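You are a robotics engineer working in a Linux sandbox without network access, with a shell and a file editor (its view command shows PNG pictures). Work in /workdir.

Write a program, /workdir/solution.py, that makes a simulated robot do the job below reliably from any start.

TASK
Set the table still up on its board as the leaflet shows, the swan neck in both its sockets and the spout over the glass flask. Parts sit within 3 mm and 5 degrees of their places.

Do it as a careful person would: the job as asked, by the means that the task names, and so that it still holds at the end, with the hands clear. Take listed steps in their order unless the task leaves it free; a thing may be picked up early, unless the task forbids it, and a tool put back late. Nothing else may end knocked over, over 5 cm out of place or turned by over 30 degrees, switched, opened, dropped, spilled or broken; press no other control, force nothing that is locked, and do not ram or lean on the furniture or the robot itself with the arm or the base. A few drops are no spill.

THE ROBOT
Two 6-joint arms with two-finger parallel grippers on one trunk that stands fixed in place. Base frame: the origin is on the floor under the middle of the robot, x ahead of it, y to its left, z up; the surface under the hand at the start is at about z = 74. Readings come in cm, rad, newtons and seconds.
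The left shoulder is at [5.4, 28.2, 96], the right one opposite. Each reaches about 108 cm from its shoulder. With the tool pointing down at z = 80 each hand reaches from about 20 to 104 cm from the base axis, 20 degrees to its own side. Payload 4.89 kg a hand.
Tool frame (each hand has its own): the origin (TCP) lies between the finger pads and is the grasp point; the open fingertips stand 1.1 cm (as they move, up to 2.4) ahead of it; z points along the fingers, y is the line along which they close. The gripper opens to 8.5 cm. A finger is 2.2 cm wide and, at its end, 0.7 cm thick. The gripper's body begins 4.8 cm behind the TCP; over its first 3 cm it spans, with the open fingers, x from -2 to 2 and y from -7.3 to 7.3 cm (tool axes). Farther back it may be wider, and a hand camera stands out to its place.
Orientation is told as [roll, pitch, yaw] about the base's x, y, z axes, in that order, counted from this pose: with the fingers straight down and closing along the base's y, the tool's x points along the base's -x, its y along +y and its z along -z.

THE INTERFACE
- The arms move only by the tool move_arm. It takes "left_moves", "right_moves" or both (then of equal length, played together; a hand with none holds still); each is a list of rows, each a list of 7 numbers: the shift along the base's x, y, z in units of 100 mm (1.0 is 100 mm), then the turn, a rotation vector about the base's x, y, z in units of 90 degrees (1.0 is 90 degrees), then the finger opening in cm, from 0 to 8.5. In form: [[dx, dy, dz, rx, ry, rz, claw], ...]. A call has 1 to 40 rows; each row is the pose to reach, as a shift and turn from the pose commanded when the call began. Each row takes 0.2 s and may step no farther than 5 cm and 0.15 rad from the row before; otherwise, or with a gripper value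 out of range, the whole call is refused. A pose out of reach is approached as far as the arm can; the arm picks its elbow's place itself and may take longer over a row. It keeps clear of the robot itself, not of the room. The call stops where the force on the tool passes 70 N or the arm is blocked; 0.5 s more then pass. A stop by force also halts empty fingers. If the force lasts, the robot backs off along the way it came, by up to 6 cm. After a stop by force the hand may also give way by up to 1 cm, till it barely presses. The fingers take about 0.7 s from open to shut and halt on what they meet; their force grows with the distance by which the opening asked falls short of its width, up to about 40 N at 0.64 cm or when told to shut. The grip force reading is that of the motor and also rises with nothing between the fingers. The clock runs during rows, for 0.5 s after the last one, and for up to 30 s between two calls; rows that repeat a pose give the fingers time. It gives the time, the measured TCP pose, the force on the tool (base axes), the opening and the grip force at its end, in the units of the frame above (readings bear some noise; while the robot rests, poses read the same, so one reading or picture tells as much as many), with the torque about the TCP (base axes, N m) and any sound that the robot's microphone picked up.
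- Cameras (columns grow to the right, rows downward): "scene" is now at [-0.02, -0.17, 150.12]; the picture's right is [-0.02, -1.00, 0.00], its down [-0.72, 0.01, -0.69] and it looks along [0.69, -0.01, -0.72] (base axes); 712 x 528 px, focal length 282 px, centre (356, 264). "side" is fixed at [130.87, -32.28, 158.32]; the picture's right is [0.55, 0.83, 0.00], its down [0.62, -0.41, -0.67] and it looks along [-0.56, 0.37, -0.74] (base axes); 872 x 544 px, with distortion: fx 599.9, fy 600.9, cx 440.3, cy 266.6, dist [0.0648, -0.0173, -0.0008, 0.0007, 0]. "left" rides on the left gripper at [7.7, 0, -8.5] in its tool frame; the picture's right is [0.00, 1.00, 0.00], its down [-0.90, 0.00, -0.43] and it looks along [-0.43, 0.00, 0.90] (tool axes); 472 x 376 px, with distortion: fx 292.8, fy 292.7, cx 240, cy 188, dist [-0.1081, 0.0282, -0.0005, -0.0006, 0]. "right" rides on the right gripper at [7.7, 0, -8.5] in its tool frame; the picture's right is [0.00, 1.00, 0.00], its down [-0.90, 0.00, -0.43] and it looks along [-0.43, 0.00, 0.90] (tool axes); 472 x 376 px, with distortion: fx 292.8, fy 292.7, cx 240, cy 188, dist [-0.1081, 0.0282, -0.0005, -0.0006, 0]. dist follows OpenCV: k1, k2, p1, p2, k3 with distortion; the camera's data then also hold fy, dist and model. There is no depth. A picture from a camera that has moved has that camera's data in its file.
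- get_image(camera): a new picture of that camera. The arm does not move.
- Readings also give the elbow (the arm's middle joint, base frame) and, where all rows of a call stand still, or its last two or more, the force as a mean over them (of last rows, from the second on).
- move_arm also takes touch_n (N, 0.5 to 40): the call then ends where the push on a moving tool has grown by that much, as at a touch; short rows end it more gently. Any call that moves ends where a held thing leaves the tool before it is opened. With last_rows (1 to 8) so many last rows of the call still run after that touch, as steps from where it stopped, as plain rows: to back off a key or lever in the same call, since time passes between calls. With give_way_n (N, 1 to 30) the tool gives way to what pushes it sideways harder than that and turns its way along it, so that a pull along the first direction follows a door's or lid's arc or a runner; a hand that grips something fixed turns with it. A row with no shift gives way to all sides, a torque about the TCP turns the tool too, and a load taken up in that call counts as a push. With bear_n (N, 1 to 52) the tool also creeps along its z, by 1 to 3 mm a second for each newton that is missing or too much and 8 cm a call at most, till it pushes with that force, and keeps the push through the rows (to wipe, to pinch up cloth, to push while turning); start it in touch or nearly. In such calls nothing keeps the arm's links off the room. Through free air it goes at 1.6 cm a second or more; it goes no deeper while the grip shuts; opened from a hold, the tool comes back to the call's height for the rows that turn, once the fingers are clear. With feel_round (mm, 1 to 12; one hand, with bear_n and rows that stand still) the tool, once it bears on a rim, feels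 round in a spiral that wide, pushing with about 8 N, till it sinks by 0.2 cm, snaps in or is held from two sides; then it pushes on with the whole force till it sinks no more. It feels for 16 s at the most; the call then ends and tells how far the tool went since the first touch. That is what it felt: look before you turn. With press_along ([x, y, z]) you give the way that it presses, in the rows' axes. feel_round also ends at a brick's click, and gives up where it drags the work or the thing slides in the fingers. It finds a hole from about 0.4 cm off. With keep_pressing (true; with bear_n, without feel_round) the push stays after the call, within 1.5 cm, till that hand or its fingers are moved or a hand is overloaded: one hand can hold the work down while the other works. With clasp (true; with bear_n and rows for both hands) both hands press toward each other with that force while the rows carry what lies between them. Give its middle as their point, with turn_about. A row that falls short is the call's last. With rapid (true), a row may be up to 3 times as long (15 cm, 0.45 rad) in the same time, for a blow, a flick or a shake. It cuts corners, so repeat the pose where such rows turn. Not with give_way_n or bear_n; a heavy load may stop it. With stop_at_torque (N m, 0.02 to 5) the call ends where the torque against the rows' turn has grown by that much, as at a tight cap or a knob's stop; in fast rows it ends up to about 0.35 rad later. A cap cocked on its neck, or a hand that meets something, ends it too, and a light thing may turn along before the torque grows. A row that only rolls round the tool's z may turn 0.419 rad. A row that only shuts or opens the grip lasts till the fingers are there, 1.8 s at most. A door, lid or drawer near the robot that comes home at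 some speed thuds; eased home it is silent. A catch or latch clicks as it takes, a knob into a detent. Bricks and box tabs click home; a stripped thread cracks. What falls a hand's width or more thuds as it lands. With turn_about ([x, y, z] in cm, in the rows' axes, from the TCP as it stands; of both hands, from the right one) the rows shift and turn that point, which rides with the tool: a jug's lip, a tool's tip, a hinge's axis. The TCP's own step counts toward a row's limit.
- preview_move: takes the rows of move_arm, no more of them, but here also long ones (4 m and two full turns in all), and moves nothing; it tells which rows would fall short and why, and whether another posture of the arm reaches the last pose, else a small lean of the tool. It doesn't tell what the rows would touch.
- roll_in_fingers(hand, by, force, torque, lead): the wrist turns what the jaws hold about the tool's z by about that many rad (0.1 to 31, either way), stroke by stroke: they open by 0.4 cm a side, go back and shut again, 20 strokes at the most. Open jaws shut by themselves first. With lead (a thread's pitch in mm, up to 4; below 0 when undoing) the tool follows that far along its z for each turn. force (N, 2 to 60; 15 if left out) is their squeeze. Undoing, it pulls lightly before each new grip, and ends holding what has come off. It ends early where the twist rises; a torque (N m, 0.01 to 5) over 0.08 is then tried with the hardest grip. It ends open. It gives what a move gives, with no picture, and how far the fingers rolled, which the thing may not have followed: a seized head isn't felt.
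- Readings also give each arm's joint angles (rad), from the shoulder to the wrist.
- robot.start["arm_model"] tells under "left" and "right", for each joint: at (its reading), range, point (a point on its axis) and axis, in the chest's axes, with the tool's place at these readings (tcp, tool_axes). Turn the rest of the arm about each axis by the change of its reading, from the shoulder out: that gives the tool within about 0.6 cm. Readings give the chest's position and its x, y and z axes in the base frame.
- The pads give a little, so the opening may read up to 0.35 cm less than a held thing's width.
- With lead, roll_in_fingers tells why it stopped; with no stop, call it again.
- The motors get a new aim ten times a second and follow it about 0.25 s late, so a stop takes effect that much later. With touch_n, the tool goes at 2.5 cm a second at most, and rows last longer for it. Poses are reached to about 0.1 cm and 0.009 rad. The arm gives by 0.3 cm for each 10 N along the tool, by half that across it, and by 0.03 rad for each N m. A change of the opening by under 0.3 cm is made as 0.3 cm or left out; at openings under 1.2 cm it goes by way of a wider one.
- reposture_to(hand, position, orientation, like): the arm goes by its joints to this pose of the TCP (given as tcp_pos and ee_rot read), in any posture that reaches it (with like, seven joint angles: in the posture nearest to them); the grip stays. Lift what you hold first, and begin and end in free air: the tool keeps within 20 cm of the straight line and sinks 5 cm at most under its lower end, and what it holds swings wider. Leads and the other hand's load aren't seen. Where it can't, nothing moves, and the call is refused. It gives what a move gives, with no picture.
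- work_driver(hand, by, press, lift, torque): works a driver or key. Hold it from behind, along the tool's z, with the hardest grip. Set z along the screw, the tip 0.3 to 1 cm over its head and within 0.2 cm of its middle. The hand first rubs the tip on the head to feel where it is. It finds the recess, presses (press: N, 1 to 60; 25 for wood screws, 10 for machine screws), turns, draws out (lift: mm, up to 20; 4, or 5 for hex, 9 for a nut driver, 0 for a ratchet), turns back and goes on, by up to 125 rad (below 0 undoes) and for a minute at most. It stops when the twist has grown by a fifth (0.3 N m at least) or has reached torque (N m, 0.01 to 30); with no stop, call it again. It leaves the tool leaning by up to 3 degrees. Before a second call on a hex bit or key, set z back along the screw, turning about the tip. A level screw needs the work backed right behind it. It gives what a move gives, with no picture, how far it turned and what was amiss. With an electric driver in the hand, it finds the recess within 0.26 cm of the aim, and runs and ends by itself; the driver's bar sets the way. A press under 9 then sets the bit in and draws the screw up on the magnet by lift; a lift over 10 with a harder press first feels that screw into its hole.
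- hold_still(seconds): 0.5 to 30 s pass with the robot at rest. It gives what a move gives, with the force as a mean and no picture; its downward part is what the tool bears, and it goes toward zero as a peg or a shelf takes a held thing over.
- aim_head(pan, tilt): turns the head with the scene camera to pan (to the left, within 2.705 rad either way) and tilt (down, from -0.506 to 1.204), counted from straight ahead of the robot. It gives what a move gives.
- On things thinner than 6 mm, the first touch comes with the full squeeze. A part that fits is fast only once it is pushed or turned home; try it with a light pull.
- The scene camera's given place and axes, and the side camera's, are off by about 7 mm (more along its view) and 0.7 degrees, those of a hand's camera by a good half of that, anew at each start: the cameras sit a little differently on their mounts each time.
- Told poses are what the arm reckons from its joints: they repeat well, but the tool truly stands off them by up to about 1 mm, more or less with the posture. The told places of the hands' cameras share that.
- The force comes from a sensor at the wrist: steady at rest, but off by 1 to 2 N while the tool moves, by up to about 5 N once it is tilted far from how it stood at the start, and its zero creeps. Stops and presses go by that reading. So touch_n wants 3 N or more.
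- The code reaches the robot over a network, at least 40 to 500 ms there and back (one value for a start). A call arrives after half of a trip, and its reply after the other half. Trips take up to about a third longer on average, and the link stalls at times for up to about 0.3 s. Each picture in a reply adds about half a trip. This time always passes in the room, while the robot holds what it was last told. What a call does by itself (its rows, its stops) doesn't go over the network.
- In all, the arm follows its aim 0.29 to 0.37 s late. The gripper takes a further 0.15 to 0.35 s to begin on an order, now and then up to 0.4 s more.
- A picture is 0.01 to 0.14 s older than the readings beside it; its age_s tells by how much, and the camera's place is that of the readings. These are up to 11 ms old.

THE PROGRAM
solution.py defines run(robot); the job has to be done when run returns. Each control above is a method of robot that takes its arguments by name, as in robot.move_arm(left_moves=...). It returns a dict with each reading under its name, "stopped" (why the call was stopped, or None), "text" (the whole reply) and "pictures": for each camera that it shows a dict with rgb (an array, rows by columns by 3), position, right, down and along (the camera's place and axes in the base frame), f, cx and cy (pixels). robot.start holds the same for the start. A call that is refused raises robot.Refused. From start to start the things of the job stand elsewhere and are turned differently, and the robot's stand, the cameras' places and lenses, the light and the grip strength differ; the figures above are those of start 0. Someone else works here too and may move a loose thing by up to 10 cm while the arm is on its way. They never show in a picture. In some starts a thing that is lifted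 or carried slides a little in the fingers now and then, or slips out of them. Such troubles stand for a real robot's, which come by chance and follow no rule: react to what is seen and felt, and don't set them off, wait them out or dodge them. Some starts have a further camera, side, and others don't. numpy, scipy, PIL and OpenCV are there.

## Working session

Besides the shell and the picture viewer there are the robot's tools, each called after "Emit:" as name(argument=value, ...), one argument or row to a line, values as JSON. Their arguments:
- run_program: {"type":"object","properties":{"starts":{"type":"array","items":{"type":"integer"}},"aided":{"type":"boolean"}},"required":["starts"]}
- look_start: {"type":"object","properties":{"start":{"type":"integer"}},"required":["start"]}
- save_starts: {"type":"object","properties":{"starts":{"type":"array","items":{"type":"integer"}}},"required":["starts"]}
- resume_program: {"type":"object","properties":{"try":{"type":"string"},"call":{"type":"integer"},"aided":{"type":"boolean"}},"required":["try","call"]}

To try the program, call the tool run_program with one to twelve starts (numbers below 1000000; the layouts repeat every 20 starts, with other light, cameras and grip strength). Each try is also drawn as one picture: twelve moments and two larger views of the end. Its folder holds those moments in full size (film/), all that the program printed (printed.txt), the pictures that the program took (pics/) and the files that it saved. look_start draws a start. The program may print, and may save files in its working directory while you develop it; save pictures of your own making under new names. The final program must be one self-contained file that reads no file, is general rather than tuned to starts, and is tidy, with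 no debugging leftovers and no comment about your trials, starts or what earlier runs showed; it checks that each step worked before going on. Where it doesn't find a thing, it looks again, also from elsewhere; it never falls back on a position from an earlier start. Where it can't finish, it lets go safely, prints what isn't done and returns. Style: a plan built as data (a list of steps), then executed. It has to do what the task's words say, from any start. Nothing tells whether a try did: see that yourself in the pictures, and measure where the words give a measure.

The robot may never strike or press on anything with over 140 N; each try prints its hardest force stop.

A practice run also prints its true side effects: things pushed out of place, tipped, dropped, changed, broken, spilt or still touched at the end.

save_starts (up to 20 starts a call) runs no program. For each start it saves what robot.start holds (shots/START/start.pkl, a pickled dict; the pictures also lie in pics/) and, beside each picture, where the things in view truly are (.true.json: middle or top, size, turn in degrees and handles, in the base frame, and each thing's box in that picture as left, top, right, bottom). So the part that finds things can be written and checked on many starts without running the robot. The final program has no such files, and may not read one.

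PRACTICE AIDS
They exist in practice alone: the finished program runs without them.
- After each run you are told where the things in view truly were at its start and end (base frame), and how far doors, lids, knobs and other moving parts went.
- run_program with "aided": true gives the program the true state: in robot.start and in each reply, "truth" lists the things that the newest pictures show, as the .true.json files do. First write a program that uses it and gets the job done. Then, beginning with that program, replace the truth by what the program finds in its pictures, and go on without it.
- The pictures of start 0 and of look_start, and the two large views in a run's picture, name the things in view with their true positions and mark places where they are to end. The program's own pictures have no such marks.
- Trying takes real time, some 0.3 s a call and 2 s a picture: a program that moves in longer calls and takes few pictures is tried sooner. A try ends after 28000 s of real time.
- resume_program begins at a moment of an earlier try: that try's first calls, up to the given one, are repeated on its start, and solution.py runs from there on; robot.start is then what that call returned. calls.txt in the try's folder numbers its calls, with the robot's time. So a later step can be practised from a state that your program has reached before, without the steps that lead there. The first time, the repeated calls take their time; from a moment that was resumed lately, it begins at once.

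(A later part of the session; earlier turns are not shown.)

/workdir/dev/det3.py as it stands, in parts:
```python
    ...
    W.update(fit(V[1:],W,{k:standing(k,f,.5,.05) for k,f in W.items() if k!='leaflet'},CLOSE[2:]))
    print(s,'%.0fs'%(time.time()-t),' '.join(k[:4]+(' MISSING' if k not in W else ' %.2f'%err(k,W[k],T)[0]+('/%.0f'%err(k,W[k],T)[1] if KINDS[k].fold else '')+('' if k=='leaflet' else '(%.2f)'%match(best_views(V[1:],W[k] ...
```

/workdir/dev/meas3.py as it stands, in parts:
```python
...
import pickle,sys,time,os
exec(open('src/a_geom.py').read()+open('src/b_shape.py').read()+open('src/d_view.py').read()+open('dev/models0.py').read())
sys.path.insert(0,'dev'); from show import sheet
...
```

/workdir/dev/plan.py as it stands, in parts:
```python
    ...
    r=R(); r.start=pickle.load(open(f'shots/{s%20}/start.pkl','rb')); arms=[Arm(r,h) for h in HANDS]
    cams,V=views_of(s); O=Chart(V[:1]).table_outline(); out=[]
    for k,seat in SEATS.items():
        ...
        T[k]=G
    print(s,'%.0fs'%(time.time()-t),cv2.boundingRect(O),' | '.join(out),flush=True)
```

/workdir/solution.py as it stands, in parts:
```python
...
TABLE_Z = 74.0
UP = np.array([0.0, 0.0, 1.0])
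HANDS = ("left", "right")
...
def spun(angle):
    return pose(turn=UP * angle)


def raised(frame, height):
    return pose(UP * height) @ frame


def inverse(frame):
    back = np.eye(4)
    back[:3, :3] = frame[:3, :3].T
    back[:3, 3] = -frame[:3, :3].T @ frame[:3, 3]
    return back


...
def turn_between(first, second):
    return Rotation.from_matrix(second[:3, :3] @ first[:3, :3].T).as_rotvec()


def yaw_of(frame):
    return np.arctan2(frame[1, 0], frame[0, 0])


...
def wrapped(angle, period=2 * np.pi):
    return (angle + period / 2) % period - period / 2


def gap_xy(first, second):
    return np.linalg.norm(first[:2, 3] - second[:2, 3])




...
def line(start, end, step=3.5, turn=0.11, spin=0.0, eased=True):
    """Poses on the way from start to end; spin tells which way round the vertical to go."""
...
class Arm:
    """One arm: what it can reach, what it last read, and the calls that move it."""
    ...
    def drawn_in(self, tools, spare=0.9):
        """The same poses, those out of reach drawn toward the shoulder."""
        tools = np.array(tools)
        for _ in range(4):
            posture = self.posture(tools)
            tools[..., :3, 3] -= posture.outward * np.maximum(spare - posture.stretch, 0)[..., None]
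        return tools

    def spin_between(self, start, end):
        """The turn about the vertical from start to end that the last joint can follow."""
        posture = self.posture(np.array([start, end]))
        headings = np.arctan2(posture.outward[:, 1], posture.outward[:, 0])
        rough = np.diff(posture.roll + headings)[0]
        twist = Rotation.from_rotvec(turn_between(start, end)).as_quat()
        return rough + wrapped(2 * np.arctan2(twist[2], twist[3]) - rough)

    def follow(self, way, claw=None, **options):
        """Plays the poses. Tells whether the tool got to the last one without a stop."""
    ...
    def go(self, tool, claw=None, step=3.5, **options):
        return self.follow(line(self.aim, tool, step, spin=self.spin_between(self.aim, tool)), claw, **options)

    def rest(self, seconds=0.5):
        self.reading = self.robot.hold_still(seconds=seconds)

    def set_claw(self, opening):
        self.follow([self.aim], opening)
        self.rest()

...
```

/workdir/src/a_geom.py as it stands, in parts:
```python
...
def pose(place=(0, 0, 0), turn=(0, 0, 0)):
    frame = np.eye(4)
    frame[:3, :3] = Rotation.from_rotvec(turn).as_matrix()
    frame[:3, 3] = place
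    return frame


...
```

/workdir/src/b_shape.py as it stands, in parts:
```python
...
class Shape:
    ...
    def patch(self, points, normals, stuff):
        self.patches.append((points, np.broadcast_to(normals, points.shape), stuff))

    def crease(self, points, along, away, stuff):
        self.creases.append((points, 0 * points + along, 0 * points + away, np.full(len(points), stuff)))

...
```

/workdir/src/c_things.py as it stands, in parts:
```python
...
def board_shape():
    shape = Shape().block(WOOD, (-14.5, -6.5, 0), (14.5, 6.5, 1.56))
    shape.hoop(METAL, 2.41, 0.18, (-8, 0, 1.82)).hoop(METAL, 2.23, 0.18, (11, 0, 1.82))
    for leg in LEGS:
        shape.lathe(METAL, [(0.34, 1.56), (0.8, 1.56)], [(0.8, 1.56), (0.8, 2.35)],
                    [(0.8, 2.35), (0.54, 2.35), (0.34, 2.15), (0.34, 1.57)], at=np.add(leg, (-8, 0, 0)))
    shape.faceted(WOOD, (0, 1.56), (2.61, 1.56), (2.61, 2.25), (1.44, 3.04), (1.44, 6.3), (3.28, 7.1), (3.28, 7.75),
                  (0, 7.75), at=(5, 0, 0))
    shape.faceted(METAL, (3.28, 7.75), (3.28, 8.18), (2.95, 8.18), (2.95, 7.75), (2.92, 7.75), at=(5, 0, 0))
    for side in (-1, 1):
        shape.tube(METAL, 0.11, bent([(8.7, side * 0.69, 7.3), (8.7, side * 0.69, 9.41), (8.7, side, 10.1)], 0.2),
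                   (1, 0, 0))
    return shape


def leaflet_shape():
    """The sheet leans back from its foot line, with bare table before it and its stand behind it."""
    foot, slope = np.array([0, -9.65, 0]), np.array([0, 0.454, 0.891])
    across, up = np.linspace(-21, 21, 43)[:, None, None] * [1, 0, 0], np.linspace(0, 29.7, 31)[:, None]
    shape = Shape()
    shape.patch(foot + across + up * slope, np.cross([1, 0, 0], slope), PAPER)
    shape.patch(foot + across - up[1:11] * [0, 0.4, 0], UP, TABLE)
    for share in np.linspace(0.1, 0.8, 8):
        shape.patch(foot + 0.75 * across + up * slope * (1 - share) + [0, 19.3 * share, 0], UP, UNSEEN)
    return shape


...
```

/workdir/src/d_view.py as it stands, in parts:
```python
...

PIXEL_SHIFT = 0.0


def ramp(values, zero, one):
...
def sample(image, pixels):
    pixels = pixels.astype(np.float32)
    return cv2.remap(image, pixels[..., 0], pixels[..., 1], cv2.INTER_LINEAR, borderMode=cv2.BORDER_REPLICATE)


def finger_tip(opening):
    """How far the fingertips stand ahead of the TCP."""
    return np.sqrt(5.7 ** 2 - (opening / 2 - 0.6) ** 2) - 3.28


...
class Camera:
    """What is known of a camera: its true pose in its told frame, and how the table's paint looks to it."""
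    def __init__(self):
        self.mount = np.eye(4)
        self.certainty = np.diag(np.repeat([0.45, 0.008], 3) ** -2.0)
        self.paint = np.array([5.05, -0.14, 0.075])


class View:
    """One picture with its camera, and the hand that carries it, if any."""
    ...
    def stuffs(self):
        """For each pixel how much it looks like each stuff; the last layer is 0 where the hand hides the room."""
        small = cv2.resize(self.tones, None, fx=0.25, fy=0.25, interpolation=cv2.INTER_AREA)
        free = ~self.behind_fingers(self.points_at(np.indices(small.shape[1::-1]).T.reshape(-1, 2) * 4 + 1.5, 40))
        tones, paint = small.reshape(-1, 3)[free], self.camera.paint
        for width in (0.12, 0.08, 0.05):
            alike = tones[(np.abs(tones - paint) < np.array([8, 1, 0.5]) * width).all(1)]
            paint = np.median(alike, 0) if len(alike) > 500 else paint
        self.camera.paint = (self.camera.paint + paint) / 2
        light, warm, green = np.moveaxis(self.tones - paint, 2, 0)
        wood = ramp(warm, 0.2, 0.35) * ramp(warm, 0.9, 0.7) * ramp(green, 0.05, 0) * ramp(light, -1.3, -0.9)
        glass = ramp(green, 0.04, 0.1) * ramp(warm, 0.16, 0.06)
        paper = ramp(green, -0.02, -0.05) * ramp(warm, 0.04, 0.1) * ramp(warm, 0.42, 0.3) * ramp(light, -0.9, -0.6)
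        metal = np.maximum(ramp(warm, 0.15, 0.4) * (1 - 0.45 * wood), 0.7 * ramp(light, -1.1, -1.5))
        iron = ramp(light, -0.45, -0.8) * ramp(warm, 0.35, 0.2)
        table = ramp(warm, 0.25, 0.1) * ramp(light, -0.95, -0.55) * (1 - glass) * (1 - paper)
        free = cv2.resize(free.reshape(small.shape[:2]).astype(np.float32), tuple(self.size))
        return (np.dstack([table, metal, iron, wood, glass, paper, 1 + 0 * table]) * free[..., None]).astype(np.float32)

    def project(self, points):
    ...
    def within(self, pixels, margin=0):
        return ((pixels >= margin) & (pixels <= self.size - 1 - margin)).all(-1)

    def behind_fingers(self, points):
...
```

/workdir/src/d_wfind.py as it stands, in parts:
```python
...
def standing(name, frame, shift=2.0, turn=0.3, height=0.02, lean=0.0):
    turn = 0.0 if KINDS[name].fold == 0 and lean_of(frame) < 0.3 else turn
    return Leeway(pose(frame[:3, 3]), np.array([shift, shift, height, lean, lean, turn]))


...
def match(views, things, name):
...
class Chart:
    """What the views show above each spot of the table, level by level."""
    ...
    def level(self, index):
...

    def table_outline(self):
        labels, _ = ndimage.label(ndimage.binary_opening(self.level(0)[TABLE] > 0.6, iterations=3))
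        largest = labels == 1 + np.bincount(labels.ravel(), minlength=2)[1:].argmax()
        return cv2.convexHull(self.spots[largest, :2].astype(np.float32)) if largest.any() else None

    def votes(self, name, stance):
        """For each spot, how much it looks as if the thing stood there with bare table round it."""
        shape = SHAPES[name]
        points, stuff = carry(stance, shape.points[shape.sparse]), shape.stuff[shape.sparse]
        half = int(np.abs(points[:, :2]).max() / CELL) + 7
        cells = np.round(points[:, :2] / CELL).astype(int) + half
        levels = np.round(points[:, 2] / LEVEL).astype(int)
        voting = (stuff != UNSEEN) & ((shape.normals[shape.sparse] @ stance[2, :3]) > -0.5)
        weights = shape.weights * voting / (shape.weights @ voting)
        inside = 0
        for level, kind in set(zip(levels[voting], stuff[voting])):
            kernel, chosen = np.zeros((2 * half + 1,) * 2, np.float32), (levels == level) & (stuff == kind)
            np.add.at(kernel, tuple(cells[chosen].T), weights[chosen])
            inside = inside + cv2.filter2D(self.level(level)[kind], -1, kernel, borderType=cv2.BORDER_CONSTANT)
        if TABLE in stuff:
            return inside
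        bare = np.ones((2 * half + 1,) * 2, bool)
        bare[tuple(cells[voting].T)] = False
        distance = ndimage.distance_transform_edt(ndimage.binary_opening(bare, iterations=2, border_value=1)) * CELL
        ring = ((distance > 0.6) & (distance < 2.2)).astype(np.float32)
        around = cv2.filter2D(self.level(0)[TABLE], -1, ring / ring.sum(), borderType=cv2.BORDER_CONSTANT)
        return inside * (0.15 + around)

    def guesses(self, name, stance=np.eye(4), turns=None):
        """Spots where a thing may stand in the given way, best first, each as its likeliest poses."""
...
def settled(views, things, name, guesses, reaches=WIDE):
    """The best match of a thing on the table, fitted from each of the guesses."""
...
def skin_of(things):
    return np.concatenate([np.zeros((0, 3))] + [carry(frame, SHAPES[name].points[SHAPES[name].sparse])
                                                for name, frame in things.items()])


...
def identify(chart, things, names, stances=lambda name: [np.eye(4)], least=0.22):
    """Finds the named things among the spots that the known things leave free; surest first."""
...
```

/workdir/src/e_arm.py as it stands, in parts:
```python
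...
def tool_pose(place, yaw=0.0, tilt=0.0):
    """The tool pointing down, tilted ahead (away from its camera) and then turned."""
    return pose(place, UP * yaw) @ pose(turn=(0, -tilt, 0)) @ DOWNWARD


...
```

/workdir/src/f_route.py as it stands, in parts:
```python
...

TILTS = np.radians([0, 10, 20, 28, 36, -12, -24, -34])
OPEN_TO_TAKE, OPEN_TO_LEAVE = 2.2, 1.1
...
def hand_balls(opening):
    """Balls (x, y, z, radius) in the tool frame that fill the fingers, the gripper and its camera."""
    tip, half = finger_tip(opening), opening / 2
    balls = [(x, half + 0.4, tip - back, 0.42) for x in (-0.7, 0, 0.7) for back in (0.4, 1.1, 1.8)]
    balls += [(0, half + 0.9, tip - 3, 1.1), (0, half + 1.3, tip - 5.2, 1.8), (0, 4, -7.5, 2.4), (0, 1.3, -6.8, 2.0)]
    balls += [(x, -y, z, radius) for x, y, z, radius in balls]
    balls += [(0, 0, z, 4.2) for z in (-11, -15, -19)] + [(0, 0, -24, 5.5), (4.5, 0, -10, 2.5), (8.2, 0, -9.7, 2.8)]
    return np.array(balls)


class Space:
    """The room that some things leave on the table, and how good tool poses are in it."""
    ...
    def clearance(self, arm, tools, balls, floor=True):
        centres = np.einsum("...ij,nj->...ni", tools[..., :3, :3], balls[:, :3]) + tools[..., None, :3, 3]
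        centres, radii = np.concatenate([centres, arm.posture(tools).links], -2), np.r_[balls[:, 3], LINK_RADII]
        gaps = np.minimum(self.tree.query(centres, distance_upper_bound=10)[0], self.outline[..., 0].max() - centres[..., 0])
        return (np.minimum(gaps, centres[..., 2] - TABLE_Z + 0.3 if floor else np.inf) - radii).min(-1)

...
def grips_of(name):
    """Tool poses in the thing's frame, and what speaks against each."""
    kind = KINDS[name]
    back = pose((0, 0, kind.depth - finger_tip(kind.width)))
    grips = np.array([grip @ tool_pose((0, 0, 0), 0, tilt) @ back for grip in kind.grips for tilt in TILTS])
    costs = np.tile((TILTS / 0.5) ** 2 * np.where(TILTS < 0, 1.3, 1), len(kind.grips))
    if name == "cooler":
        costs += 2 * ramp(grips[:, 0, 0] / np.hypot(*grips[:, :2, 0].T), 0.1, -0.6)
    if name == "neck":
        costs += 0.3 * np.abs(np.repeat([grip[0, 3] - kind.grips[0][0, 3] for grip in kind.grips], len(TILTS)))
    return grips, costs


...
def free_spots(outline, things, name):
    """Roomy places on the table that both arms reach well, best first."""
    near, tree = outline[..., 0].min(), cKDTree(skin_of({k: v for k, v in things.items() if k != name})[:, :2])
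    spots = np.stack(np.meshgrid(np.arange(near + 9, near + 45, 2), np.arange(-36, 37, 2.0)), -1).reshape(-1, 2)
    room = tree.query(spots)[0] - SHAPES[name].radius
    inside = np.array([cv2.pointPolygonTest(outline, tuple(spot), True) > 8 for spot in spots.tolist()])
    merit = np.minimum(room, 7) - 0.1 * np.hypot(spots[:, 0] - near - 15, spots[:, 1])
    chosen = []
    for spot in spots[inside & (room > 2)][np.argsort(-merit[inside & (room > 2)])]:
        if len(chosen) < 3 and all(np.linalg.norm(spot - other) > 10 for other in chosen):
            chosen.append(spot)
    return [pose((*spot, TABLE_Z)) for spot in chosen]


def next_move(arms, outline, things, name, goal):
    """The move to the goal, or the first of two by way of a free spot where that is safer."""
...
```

View /workdir/dev/a.png

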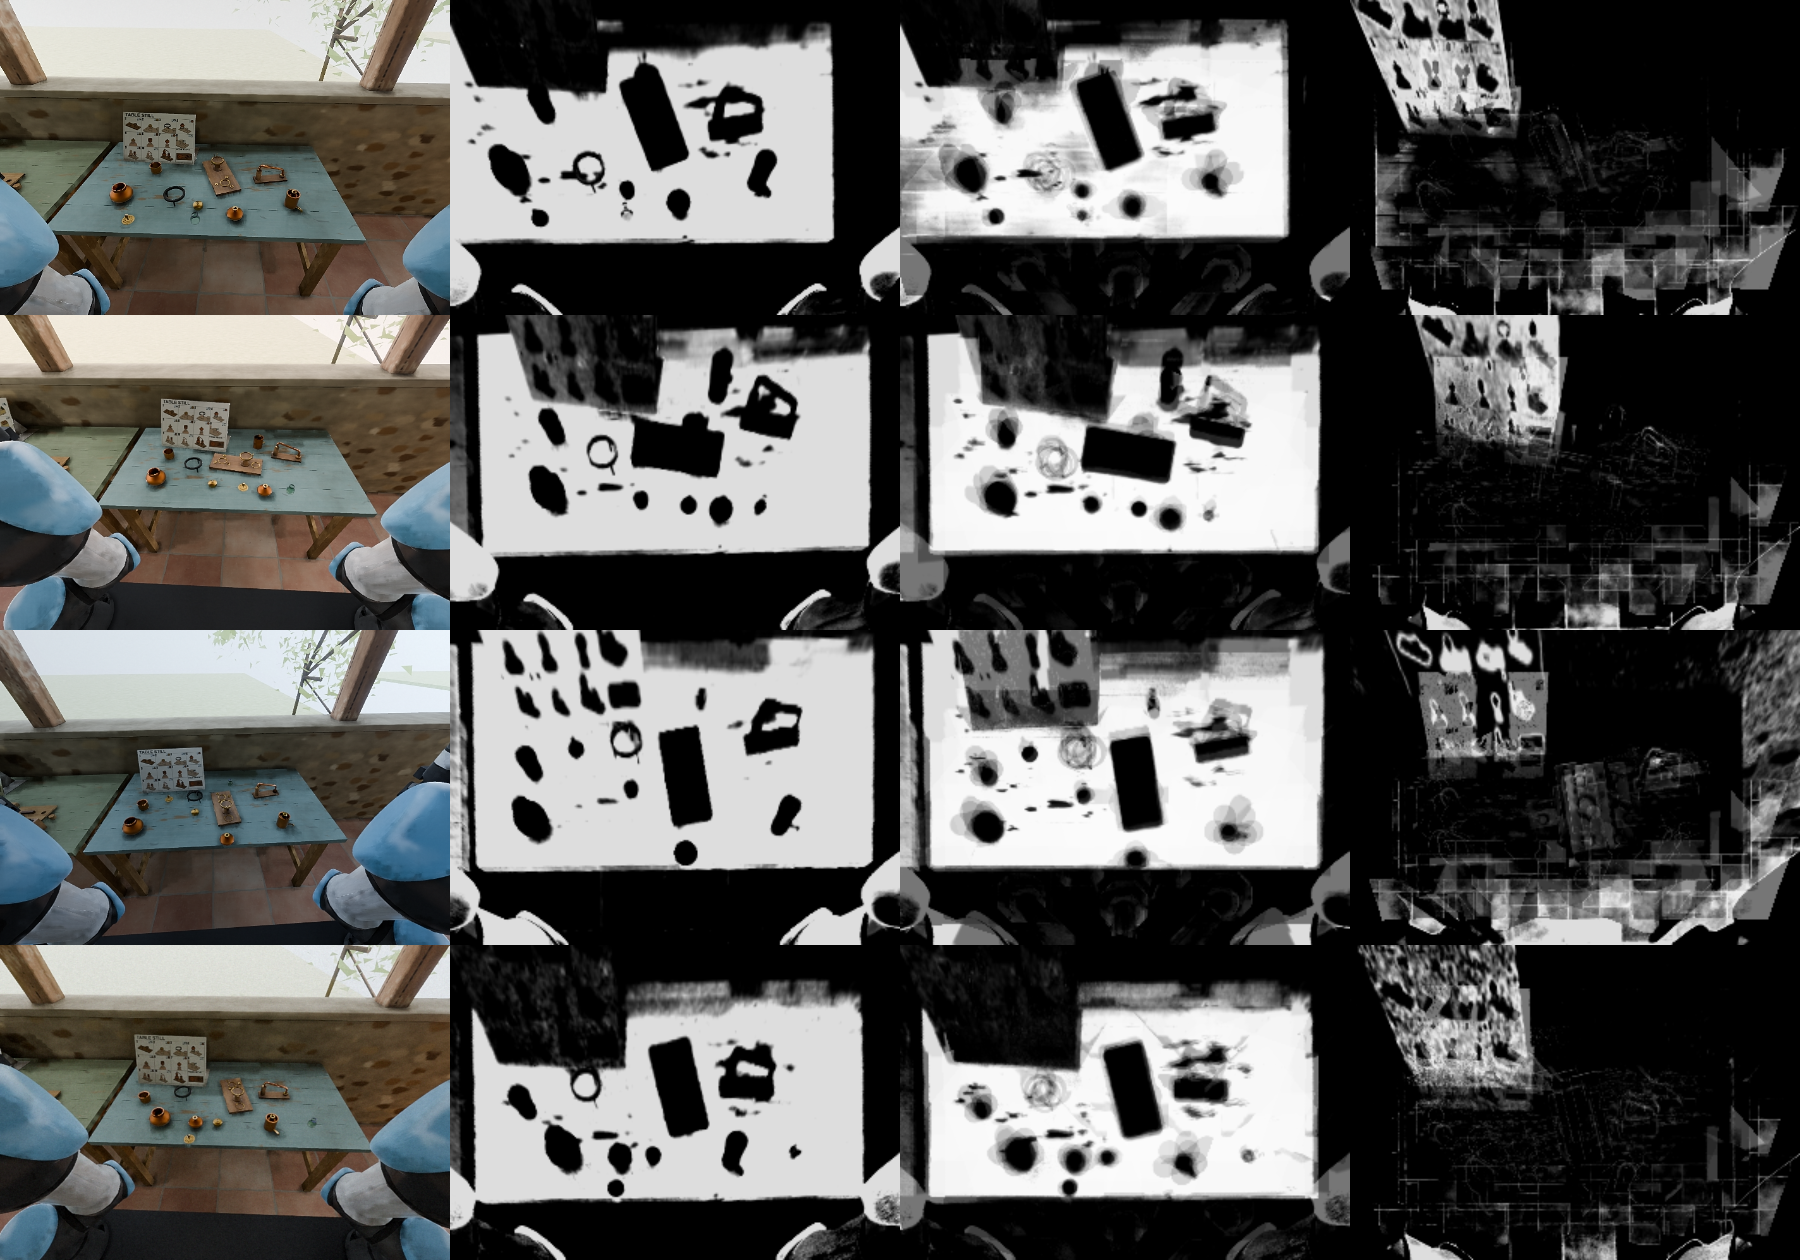

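```bash
cd /workdir; python - <<'E'
s=open('src/d_view.py').read()
s=s.replace("        self.paint = np.array([5.05, -0.14, 0.075])\n","        self.paint = None\n")
s=s.replace('''        tones, paint = small.reshape(-1, 3)[free], self.camera.paint
''','''        if self.camera.paint is None:
            pixels = self.project(MID_TABLE[~self.behind_fingers(MID_TABLE)])
            self.camera.paint = np.median(sample(self.tones, pixels[None, self.within(pixels)])[0], 0)
        tones, paint = small.reshape(-1, 3)[free], self.camera.paint
''').replace("for width in (0.12, 0.08, 0.05):","for width in (0.08, 0.05):")
s=s.replace("PIXEL_SHIFT = 0.0\n","PIXEL_SHIFT = 0.0\nMID_TABLE = np.array(list(itertools.product(range(54, 86), range(-48, 49), [TABLE_Z])))\n")
open('src/d_view.py','w').write(s)
s=open('src/d_wfind.py').read()
i=s.index("    def table_outline"); j=s.index("    def votes")
s=s[:i]+'''    def table(self):
        """The table top's lowest and highest x and y."""
        labels, _ = ndimage.label(ndimage.binary_opening(self.level(0)[TABLE] > 0.5, iterations=3))
        top = labels == 1 + np.bincount(labels.ravel(), minlength=2)[1:].argmax()
        ends = []
        for mask, marks in ((top.T, self.spots[:, 0, 0]), (top, self.spots[0, :, 1])):
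            runs = np.array([marks[row][[0, -1]] for row in mask if row.sum() > 40] or [marks[[0, -1]]])
            ends.append((np.percentile(runs[:, 0], 35), np.percentile(runs[:, 1], 65)))
        return np.array(ends).T

'''+s[j:]
open('src/d_wfind.py','w').write(s)
s=open('src/c_things.py').read()
s=s.replace('''    shape.patch(foot + across - up[1:11]''','''    for side in (-1, 1):
        shape.crease(foot + [21 * side, 0, 0] + up * slope, slope, (side, 0, 0), PAPER)
        shape.crease(foot + across[:, 0] + up[-1] * slope * (side > 0), (1, 0, 0), side * slope, PAPER)
    shape.patch(foot + across - up[1:11]''')
open('src/c_things.py','w').write(s)
s=open('src/f_route.py').read()
s=s.replace("TILTS = np.radians([0, 10, 20, 28, 36, -12, -24, -34])","TILTS = np.radians([0, 8, 15, 21, 27, 34, 41, -12, -22, -32])")
i=s.index("    balls += [(0, half + 0.9"); j=s.index("    balls += [(x, -y")
s=s[:i]+'''    balls += [(x, half + 0.7, tip - back, 0.7) for x in (-0.6, 0.6) for back in (2.6, 3.6)]
    balls += [(x, half + 0.9 + share * (0.4 - half), tip - 4.7 - share * (3.4 + tip), 0.65)
              for x in (-1.3, 0, 1.3) for share in (0, 0.2, 0.4)]
    balls += [(0, half + 1.7, tip - 4.7, 1.3), (0, half + 1.6, -5.6, 1.5), (0, 4, -8, 2.2), (0, 1.3, -6.9, 2.1)]
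'''+s[j:]
s=s.replace("outline[..., 0].max()","table[1, 0]").replace("outline[..., 0].min()","table[0, 0]").replace("outline","table")
s=s.replace("inside = np.array([cv2.pointPolygonTest(table, tuple(spot), True) > 8 for spot in spots.tolist()])","inside = ((spots > table[0] + 8) & (spots < table[1] - 8)).all(1)")
s=s.replace('''    back = pose((0, 0, kind.depth - finger_tip(kind.width)))
    grips = np.array([grip @ tool_pose((0, 0, 0), 0, tilt) @ back for grip in kind.grips for tilt in TILTS])
''','''    slants = [tool_pose((0, 0, 0), 0, tilt) @ pose((-0.9 * np.sin(tilt), 0, kind.depth - finger_tip(kind.width)))
              for tilt in TILTS]
    grips = np.array([grip @ slant for grip in kind.grips for slant in slants])
''')
open('src/f_route.py','w').write(s)
E
sed -i 's/table_outline()/table()/; s/cv2.boundingRect(O)/O.round().ravel().tolist()/' dev/plan.py
sed -i "s/^    W\['leaflet'\]=next.*/    g=next(C.guesses('leaflet',turns=np.radians(np.arange(-130,-50,3)))); W['leaflet']=g[0]; W.update(fit(V,W,{'leaflet':standing('leaflet',g[0])},(14,12,9,7,5,3)))/; s/; print('     ',\*fix,flush=True)//" dev/det3.py
export OMP_NUM_THREADS=1 OPENBLAS_NUM_THREADS=1; (python dev/plan.py 20 25 27 33 35 36 26;  python dev/det3.py 20 2 27 ) > /tmp/a 2>&1 & python dev/det3.py 33 35 37 21 24 > /tmp/b 2>&1; wait; cat /tmp/a /tmp/b
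```

```text
20 3s [50.0, -66.0, 114.0, 63.0] burn r15 c1.0 h11 | triv r21 c2.9 h11 | boil r15 c1.1 h11 | siev r15 c1.2 h17 | colu l34 c3.0 h18 | dome r21 c1.5 h20 | flas r-0 c0.7 h14 | cool r-0 c1.1 h14 | neck r8 c1.5 h18
25 3s [45.0, -75.0, 113.0, 54.0] burn r27 c2.0 h11 | triv r21 c2.5 h11 | boil r27 c2.2 h11 | siev r34 c2.3 h17 | colu r34 c3.2 h18 | dome r34 c2.6 h20 | flas r-0 c0.7 h14 | cool r8 c1.2 h14 | neck r21 c1.9 h18
27 12s [49.0, -52.0, 113.0, 74.0] burn l-0 c0.7 h11 | triv l-0 c1.1 h11 | boil l8 c0.8 h11 | siev l8 c0.9 h17 | colu l8 c1.1 h18 | dome l8 c1.0 h20 | flas l27 c2.6 h14 | cool r-32 c4.1 h24 | neck r21 c2.1 h18
33 11s [50.0, -65.0, 116.0, 65.0] burn l-0 c0.7 h11 | triv l-0 c1.1 h11 | boil l8 c0.8 h11 | siev l8 c0.8 h17 | colu l8 c1.1 h18 | dome l8 c1.0 h20 | flas r-0 c0.8 h14 | cool r27 c3.7 h14 | neck r21 c1.9 h18
35 4s [51.0, -66.0, 117.0, 66.0] burn r8 c0.8 h11 | triv l8 c1.3 h11 | boil l15 c1.1 h11 | siev l15 c1.2 h17 | colu l15 c1.5 h18 | dome r15 c1.2 h20 | flas r34 c2.5 h24 | cool r-0 c1.1 h14 | neck r8 c1.2 h18
36 5s [51.0, -70.0, 119.0, 60.0] burn r-0 c0.7 h11 | triv l15 c1.6 h14 | boil r8 c0.8 h12 | siev r-0 c0.8 h17 | colu l21 c1.8 h18 | dome r8 c0.9 h20 | flas r15 c1.3 h21 | cool r-12 c1.8 h23 | neck r8 c1.6 h20
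26 4s [45.0, -56.0, 110.0, 74.0] burn l-0 c0.7 h11 | triv l-0 c1.0 h11 | boil l-0 c0.7 h11 | siev l-0 c0.7 h17 | colu l-0 c1.0 h18 | dome l-0 c0.8 h20 | flas r-0 c0.8 h14 | cool l-0 c1.2 h14 | neck r21 c2.3 h18
20 20s boar 0.05/0(0.75) leaf 0.19/-1 rest 0.04/0(0.77) burn 0.03(0.51) triv 0.08/0(0.80) boil 0.08(0.58) siev 0.02(0.72) colu 0.07(0.54) dome 0.03(0.76) flas 0.06(0.63) cool 0.03/0(0.76) neck 0.06/0(0.79)
2 20s boar 0.06/-0(0.70) leaf 0.38/-0 rest 0.14/-0(0.73) burn 0.14(0.58) triv 0.15/-0(0.76) boil 0.18(0.61) siev 0.15(0.61) colu 0.18(0.51) dome 0.12(0.70) flas 0.06(0.59) cool 0.09/-1(0.66) neck 0.14/-0(0.87)
27 19s boar 0.09/-0(0.75) leaf 0.56/0 rest 0.07/-0(0.79) burn 0.07(0.57) triv 0.10/-0(0.80) boil 0.14(0.67) siev 0.08(0.68) colu 0.07(0.53) dome 0.07(0.81) flas 0.10(0.54) cool 0.09/-0(0.80) neck 0.04/-0(0.85)
33 20s boar 0.06/0(0.73) leaf 0.30/-0 rest 0.11/-0(0.71) burn 0.01(0.52) triv 0.14/0(0.83) boil 0.13(0.65) siev 0.06(0.64) colu 0.18(0.54) dome 0.05(0.68) flas 0.04(0.51) cool 0.17/-4(0.61) neck 0.11/-0(0.72)
35 19s boar 0.03/-0(0.76) leaf 0.23/0 rest 0.07/-1(0.81) burn 0.10(0.62) triv 0.09/0(0.88) boil 0.02(0.70) siev 0.02(0.77) colu 0.09(0.62) dome 0.09(0.74) flas 0.57(0.44) cool 0.09/1(0.70) neck 0.06/-0(0.84)
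37 21s boar 0.05/1(0.73) leaf 0.43/-0 rest 0.07/0(0.72) burn 0.13(0.60) triv 0.08/0(0.84) boil 0.15(0.63) siev 0.11(0.69) colu 0.06(0.57) dome 0.07(0.74) flas 0.06(0.45) cool 0.03/-0(0.64) neck 0.07/0(0.78)
21 21s boar 0.07/-1(0.76) leaf 0.27/0 rest 0.05/-0(0.72) burn 0.03(0.52) triv 0.05/0(0.77) boil 0.09(0.56) siev 0.06(0.70) colu 0.06(0.51) dome 0.07(0.70) flas 0.01(0.41) cool 0.05/-0(0.73) neck 0.04/-1(0.80)
24 19s boar 0.06/-0(0.71) leaf 0.25/0 rest 0.10/-0(0.71) burn 0.06(0.52) triv 0.04/0(0.66) boil 0.07(0.50) siev 0.10(0.53) colu 0.05(0.43) dome 0.11(0.66) flas 0.05(0.59) cool 0.07/-0(0.69) neck 0.10/-0(0.86)
```

```bash
cd /workdir; cat > src/g_job.py <<'E'


# ---------------------------------------------------------------- the plan

# seat: where the part ends, in the board's frame. on: what it is lined up with.
# hover: the height from which it is let down. aside: how far along the board it stays off until then.
Step = namedtuple("Step", "part seat on hover aside")

PLAN = [
    Step("burner", (-8, 0, 1.8), ("board",), 2.0, 0),
    Step("trivet", (-8, 0, 1.8), ("board",), 2.0, 0),
    Step("boiler", (-8, 0, 5.7), ("trivet",), 2.5, 0),
    Step("sieve", (-8, 0, 11.1), ("boiler",), 3.2, 0),
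    Step("column", (-8, 0, 11.7), ("boiler",), 2.5, 0),
    Step("dome", (-8, 0, 15.7), ("column",), 2.5, 0),
    Step("flask", (11, 0, 1.8), ("board",), 1.5, 0.6),
    Step("cooler", (5, 0, 7.8), ("board",), 2.5, 0),
    Step("neck", (-1.5, 0, 15.6), ("dome", "cooler"), 2.7, 0),
]

# Where each hand looks from: beyond the table's near edge, to its own side, and its yaw in degrees.
SURVEY = [(12, 42, 0), (12, 14, 0), (36, 12, 0), (24, 8, 90), (32, 26, 160), (36, 42, 0), (24, 48, -90)]
SURVEY_Z = 108.0
NECK_ON_REST = 1.4
ATTEMPTS = 5


class Trouble(Exception):
    """Something did not go as planned."""


class Job:
    def __init__(self, robot):
        self.robot = robot
        self.arms = [Arm(robot, hand) for hand in HANDS]
        self.cameras = {name: Camera() for name in (*HANDS, "scene")}
        self.things, self.table, self.done = {}, None, []
        self.holder = self.part = self.held = None

    # ------------------------------------------------------------ moving

    def load(self, arm):
        if arm is not self.holder:
            return ()
        points = skin_of({self.part: self.held})[::3]
        return np.c_[points, np.full(len(points), 0.2)]

    def travel(self, arm, tool):
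        for other in self.arms:
            if other is not arm:
                self.park(other)
        way = Space(self.things, self.table).way(arm, arm.drawn_in(tool), self.load(arm))
        if way is None:
            raise Trouble("no clear way")
        if not arm.follow(way):
            raise Trouble("the arm did not arrive")

    def park(self, arm):
        tool = tool_pose((38, 62 * arm.side, 112))
        if gap_xy(arm.aim, tool) > 3:
            arm.follow(arm.drawn_in(line(arm.aim, raised(arm.aim, max(SURVEY_Z - arm.aim[2, 3], 0)))))
            arm.follow(arm.drawn_in(line(arm.aim, tool, 4.5, 0.13, arm.spin_between(arm.aim, tool))), 8.5)

    # ------------------------------------------------------------ looking

    def look(self, arm):
        picture = self.robot.get_image(camera=arm.hand)["pictures"][arm.hand]
        return View(picture, self.cameras[arm.hand], arm.tool, arm.opening)

    def overview(self):
        for arm in self.arms:
            self.park(arm)
        return View(self.robot.get_image(camera="scene")["pictures"]["scene"], self.cameras["scene"])

    def sweep(self):
        views = [self.overview()]
        self.table = Chart(views).table()
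        for arm in self.arms:
            for ahead, aside, yaw in SURVEY:
                tool = tool_pose((self.table[0, 0] + ahead, aside * arm.side, SURVEY_Z), np.radians(yaw) * arm.side)
                arm.follow(arm.drawn_in(line(arm.aim, tool, 4.5, 0.13, arm.spin_between(arm.aim, tool)), 2))
                views.append(self.look(arm))
            self.park(arm)
        return views

    def survey(self):
        views = self.sweep()
        found = identify(Chart(views), {}, ["board", "boiler", "trivet"], least=0.1)
        found = fit(views, found, {name: standing(name, frame) for name, frame in found.items()}, learn=True)
        chart = Chart(views)
        self.table = chart.table()
        for guess, *_ in itertools.islice(chart.guesses("leaflet", turns=np.radians(np.arange(-135, -45, 3))), 1):
            found.update(fit(views, {"leaflet": guess}, {"leaflet": standing("leaflet", guess)}, (14, 12, 9, 7, 5, 3)))
        found.update(identify(chart, found, ["rest"]))
        turned = [found["rest"] @ spun(turn) for turn in (0, np.pi)]
        found["neck"] = settled(views, found, "neck", [raised(rest, NECK_ON_REST) for rest in turned]).frame
        found["rest"] = min(turned, key=lambda rest: np.linalg.norm(turn_between(rest, found["neck"])))
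        found.update(identify(chart, found, [step.part for step in PLAN if step.part not in found]))
        leeways = {name: standing(name, frame, 0.5, 0.05) for name, frame in found.items() if name != "leaflet"}
        for hand in HANDS:
            self.cameras[hand].certainty = Camera().certainty
            fit([view for view in views if view.camera is self.cameras[hand]], found, leeways, CLOSE, learn=True)
        self.things = {**found, **fit(views[1:], found, leeways, CLOSE[2:])}

    def refind(self, name, view):
        """Measures a thing anew; looks round its old spot if it is not there. Tells how far off it was."""
        before = self.things[name]
        others = {other: frame for other, frame in self.things.items() if other != name}
        found = settled([view], others, name, [before])
        if found.score < 0.3 or name == "cooler":
            chart = Chart([view], before[:2, 3] - 18, before[:2, 3] + 18)
            frame = identify(chart, others, [name]).get(name)
            if frame is not None:
                found = max(found, match([view], {**others, name: frame}, name), key=lambda option: option.evidence)
        if found.score < 0.2:
            raise Trouble(f"the {name} is not in sight")
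        self.things[name] = found.frame
        return np.linalg.norm(skin_of({name: found.frame}) - skin_of({name: before}), axis=1).max()

    # ------------------------------------------------------------ handling

    def goal(self, step):
        goal = self.things["board"] @ pose(step.seat)
        if step.on != ("board",):
            middles = np.array([self.things[name][:2, 3] for name in step.on])
            goal[:2, 3] = middles.mean(0)
            if len(middles) == 2:
                goal[:3, :3] = spun(np.arctan2(*(middles[1] - middles[0])[::-1]))[:3, :3]
        return goal

    def approach(self, step):
        """Brings a hand over the part and makes sure of the part's place. Gives the move."""
        name = step.part
        for _ in range(4):
            move, last = next_move(self.arms, self.table, self.things, name, self.goal(step))
            if move is None:
                raise Trouble(f"no grip brings the {name} to its place")
            arm, grip = move.arm, inverse(self.things[name]) @ move.take
            top = skin_of({name: self.things[name]})[:, 2].max()
            for clear in (13, 2.5):
                take = self.things[name] @ grip
                self.travel(arm, raised(take, top + clear + 2.4 - take[2, 3]))
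                if self.refind(name, self.look(arm)) > 1.2:
                    break
            else:
                return move._replace(take=self.things[name] @ grip), last
        raise Trouble(f"the {name} does not stay put")

    def take(self, name, move):
        arm = move.arm
        arm.go(raised(move.take, arm.aim[2, 3] - move.take[2, 3]), min(move.width + OPEN_TO_TAKE, 8.5))
        above = arm.aim
        if not arm.go(move.take, step=0.5, touch_n=5):
            arm.go(above)
            raise Trouble(f"the fingers met something at the {name}")
        self.look(arm)
        arm.set_claw(0)
        if abs(arm.opening - move.width) > 0.45:
            arm.set_claw(move.width + OPEN_TO_TAKE)
            arm.go(above)
            raise Trouble(f"the fingers missed the {name}")
        view = self.look(arm)
        frame = self.things.pop(name)
        frame = fit([view], {**self.things, name: frame}, {name: standing(name, frame, 0.2, 0.03)}, CLOSE)[name]
        self.holder, self.part, self.held = arm, name, inverse(arm.tool) @ frame
        if not arm.go(raised(arm.aim, 2), step=0.6):
            raise Trouble("lift stopped")

    def line_up(self, step, arm):
        """Measures the held part and what it goes on in one picture."""
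        view, name = self.look(arm), step.part
        things = {**self.things, name: arm.tool @ self.held}
        leeways = {other: standing(other, things[other], 0.4, 0.02) for other in {*step.on, "board"}}
        leeways[name] = standing(name, things[name], 0.15, 0.02)
        found = fit([view], things, leeways, CLOSE)
        self.held = inverse(arm.tool) @ found.pop(name)
        self.things.update(found)

    def tool_for(self, goal, move):
        """The tool pose that has the held part at the goal, turned as the move meant it."""
        turn, fold = yaw_of(move.leave @ self.held) - yaw_of(goal), KINDS[self.part].fold
        turn -= wrapped(turn, 2 * np.pi / fold) if fold else 0
        return goal @ spun(turn) @ inverse(self.held)

    def lower(self, arm, tool):
        """Lets the part down till it rests. Gives how far above the tool pose that was."""
        arm.follow(line(arm.aim, raised(tool, -0.7), 0.12, eased=False), touch_n=4)
        arm.rest()
        return (arm.tool - tool)[2, 3]

    def let_go(self, width):
        arm, name = self.holder, self.part
        self.things[name] = arm.tool @ self.held
        self.holder = self.part = self.held = None
        arm.set_claw(width + OPEN_TO_LEAVE)
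        top = skin_of({name: self.things[name]})[:, 2].max()
        arm.follow(arm.drawn_in(line(arm.aim, raised(arm.aim, top + 5 - arm.aim[2, 3]), 1.2)))

    def seat(self, step, move):
        arm = move.arm
        aside = pose(step.aside * self.things["board"][:3, 0])
        self.travel(arm, aside @ raised(self.tool_for(self.goal(step), move), step.hover))
        for _ in range(3):
            for _ in range(3):
                self.line_up(step, arm)
                tool = self.tool_for(self.goal(step), move)
                off = gap_xy(tool, arm.tool)
                arm.go(raised(tool, step.hover), step=0.5)
                if off < 0.15:
                    break
            high = self.lower(arm, tool)
            self.look(arm)
            if high < 0.25:
                break
            arm.go(raised(arm.aim, step.hover - high), step=0.5)
        else:
            raise Trouble(f"the {step.part} does not go in")
        self.let_go(move.width)
        name = step.part
        self.things[name] = pose(self.things[name][:3, 3], UP * yaw_of(self.things[name]))
        self.things[name][2, 3] = self.goal(step)[2, 3]
        self.things.update(fit([self.look(arm)], self.things, {name: standing(name, self.things[name], 0.2, 0.03)}, CLOSE))

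    def put_aside(self, move):
        tool = self.tool_for(move.goal, move)
        self.travel(move.arm, raised(tool, 1.5))
        self.lower(move.arm, tool)
        self.let_go(move.width)

    def do(self, step):
        for _ in range(ATTEMPTS):
            move, last = self.approach(step)
            self.take(step.part, move)
            if last:
                return self.seat(step, move)
            self.put_aside(move)


def run(robot):
    job = Job(robot)
    job.survey()
    for step in PLAN:
        job.do(step)
    for arm in job.arms:
        job.park(arm)
E
cat > dev/hooks.py <<'E'


# ---- dev hooks
import pickle as _pk, sys as _sys, time as _time, traceback as _tb
_FULL=dict(burner='spirit burner',sieve='brass sieve',trivet='iron trivet',boiler='copper boiler',column='copper column',dome='onion dome',flask='glass flask',cooler='copper cooler',neck='swan neck pipe',rest='pipe rest',board='still board',leaflet='leaflet')
_LOG=[];_T={};_J=[];_OUT=open('log.txt','w')
def _p(*a): print(*a,file=_OUT,flush=True)
def _r(a,n=2): return np.round(a,n).tolist()
def _stack(): return '/'.join(f.name for f in _tb.extract_stack() if f.name in Job.__dict__ and f.name not in('look','do'))
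class _Robot:
    def __init__(s,r): s.r=r; s.start=r.start; s.Refused=r.Refused; s.n=0; s.t=0
    def __getattr__(s,k):
        def f(**kw):
            o=getattr(s.r,k)(**kw); s.n+=1; j=_J[0]; s.t=o.get('time',s.t)
            if k=='get_image':
                h=kw['camera']; p=dict(o['pictures'][h]); a=[a for a in j.arms if a.hand==h]
                for t in o.get('truth') or []: _T[t['name']]=t
                p.update(tag=_stack(),cam=h,truth=o.get('truth'),tool=a[0].tool if a else None,w=a[0].opening if a else 8.5,call=s.n,part=_J[1] if len(_J)>1 else None,
                  things=dict(j.things),held=j.held,mount=j.cameras[h].mount,paint=j.cameras[h].paint,certainty=j.cameras[h].certainty,table=j.table); _LOG.append(p)
                t=[t for t in o.get('truth') or [] if t['name']==_FULL.get(p['part'])]
                _p(s.n,'  look',len(_LOG)-1,p['tag'],*([t[0][q] for q in('centre','yaw','tilt','foot_top_z')] if t else []))
            else:
                h=[q[:-6] for q in kw if q.endswith('_moves')]; h=h[0] if h else s.__dict__.get('h','left'); s.h=h
                _p(s.n,' ',k[:4],h[0],len(kw.get(h+'_moves',[])),_stack(),'t',o['time'],o[h+'_tcp_pos'],'F',o[h+'_wrist_force'],'M',o[h+'_torque'],'w',o[h+'_grip_width'],o[h+'_grip_force'],o['stopped'] or '',*[f'{q}={o[q]}' for q in o if 'sound' in q or 'hear' in q])
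                if o['stopped'] and 'touch' not in o['stopped']: _p('     TEXT',o['text'].split('\n')[0][:400])
            return o
        return f
def _wrap(name,after):
    old=getattr(Job,name)
    def new(self,*a,**k):
        if name=='do': _J[1:]=[a[0].part]; _p('==',a[0].part)
        try: o=old(self,*a,**k)
        except Trouble as e:
            if not hasattr(e,'told'): e.told=1; _p('   TROUBLE',e); print('trouble at call',self.robot.n,e)
            raise
        after(self,o,*a); return o
    setattr(Job,name,new)
_init=Job.__init__
def _i(self,r): _J[:]=[self]; _init(self,r)
Job.__init__=_i
_SUM=[]
def _lower(j,o,arm,tool): _p('   lower high %.2f'%o,'xy',_r((arm.tool-tool)[:2,3]),'turn',_r(turn_between(tool,arm.tool),3)); _SUM.append('%s%.2f'%(j.part[:3],o))
_wrap('lower',_lower)
_wrap('do',lambda *a:None)
_wrap('approach',lambda j,o,step:_p('   move',o[0].arm.hand,'cost %.1f'%o[0].cost,'tilt %.0f'%np.degrees(np.arcsin(-o[0].take[2,0])),o[1]))
_wrap('refind',lambda j,o,name,view:_p('   refind %.2f'%o,_r(j.things[name][:3,3]),'%.1f'%np.degrees(yaw_of(j.things[name])),_r(match([view],j.things,name)[1:])))
_wrap('line_up',lambda j,o,step,arm:_p('   line_up held',_r((arm.tool@j.held)[:3,3]),'%.1f'%np.degrees(yaw_of(arm.tool@j.held)),'goal',_r(j.goal(step)[:3,3]),'%.1f'%np.degrees(yaw_of(j.goal(step)))))
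_run=run
def run(robot):
    try: _run(_Robot(robot))
    finally:
        _pk.dump(_LOG,open('shots.pkl','wb')); print(' '.join(_SUM))
E
cat > dev/mk.sh <<'E'
cd /workdir; cat src/[a-g]_*.py $1 > solution.py; python -c "import solution" ; rm -f log.txt
E
sh dev/mk.sh dev/hooks.py
```

```text
(no output)
```

Emit:
run_program(
  starts=[1],
  aided=true,
)

```text
start 1: the program crashed; ended at 196 s after 88 calls; force stops 0; side effects: alembic trivet is still touched; picture: runs/009_start1/film.png
truly, at the start (base frame, cm): still board middle [71.9, 12.3, 79.1], turned 91.0 degrees; spirit burner middle [51.8, 11.8, 75.7], turned -150.0 degrees; iron trivet middle [70.2, 37.1, 76.2], turned -74.0 degrees; copper boiler middle [55.6, 41.8, 77.5], turned 168.0 degrees; brass sieve middle [52.9, 20.2, 75.7], turned -153.0 degrees; copper column middle [71.5, 48.8, 76.5], turned 101.0 degrees; onion dome middle [50.4, -8.9, 76.9], turned -21.0 degrees; copper cooler middle [60.4, -19.9, 78.5], turned -158.0 degrees; swan neck pipe middle [78.8, -14.3, 80.2], turned -98.0 degrees; glass flask middle [58.6, 0.4, 76.5], turned -131.0 degrees; pipe rest middle [78.8, -14.3, 77.7], turned -98.0 degrees
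truly, at the end (base frame, cm): still board middle [71.9, 12.3, 79.1], turned 91.0 degrees; spirit burner middle [71.9, 4.3, 77.5], turned -149.0 degrees; iron trivet middle [72.0, 4.2, 80.0], turned -153.0 degrees; copper boiler middle [55.6, 41.8, 77.5], turned 168.0 degrees; brass sieve middle [52.9, 20.2, 75.7], turned -153.0 degrees; copper column middle [71.5, 48.8, 76.5], turned 101.0 degrees; onion dome middle [50.4, -8.9, 76.9], turned -21.0 degrees; copper cooler middle [60.4, -19.9, 78.5], turned -158.0 degrees; swan neck pipe middle [78.8, -14.3, 80.2], turned -98.0 degrees; glass flask middle [58.6, 0.4, 76.5], turned -131.0 degrees; pipe rest middle [78.8, -14.3, 77.7], turned -98.0 degrees; leaflet middle [95.5, 43.1, 87.3], turned -104.0 degrees
trouble at call 88 the trivet does not go in
bur-0.07 tri0.66 tri0.56 tri0.57
Traceback (most recent call last):
  File "solution.py", line 1290, in run
    try: _run(_Robot(robot))
         ~~~~^^^^^^^^^^^^^^^
  File "solution.py", line 1238, in run
    job.do(step)
    ~~~~~~^^^^^^
  File "solution.py", line 1272, in new
    try: o=old(self,*a,**k)
           ~~~^^^^^^^^^^^^^
  File "solution.py", line 1230, in do
    return self.seat(step, move)
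           ~~~~~~~~~^^^^^^^^^^^^
  File "solution.py", line 1212, in seat
    raise Trouble(f"the {step.part} does not go in")
<run_path>.Trouble: the trivet does not go in
```

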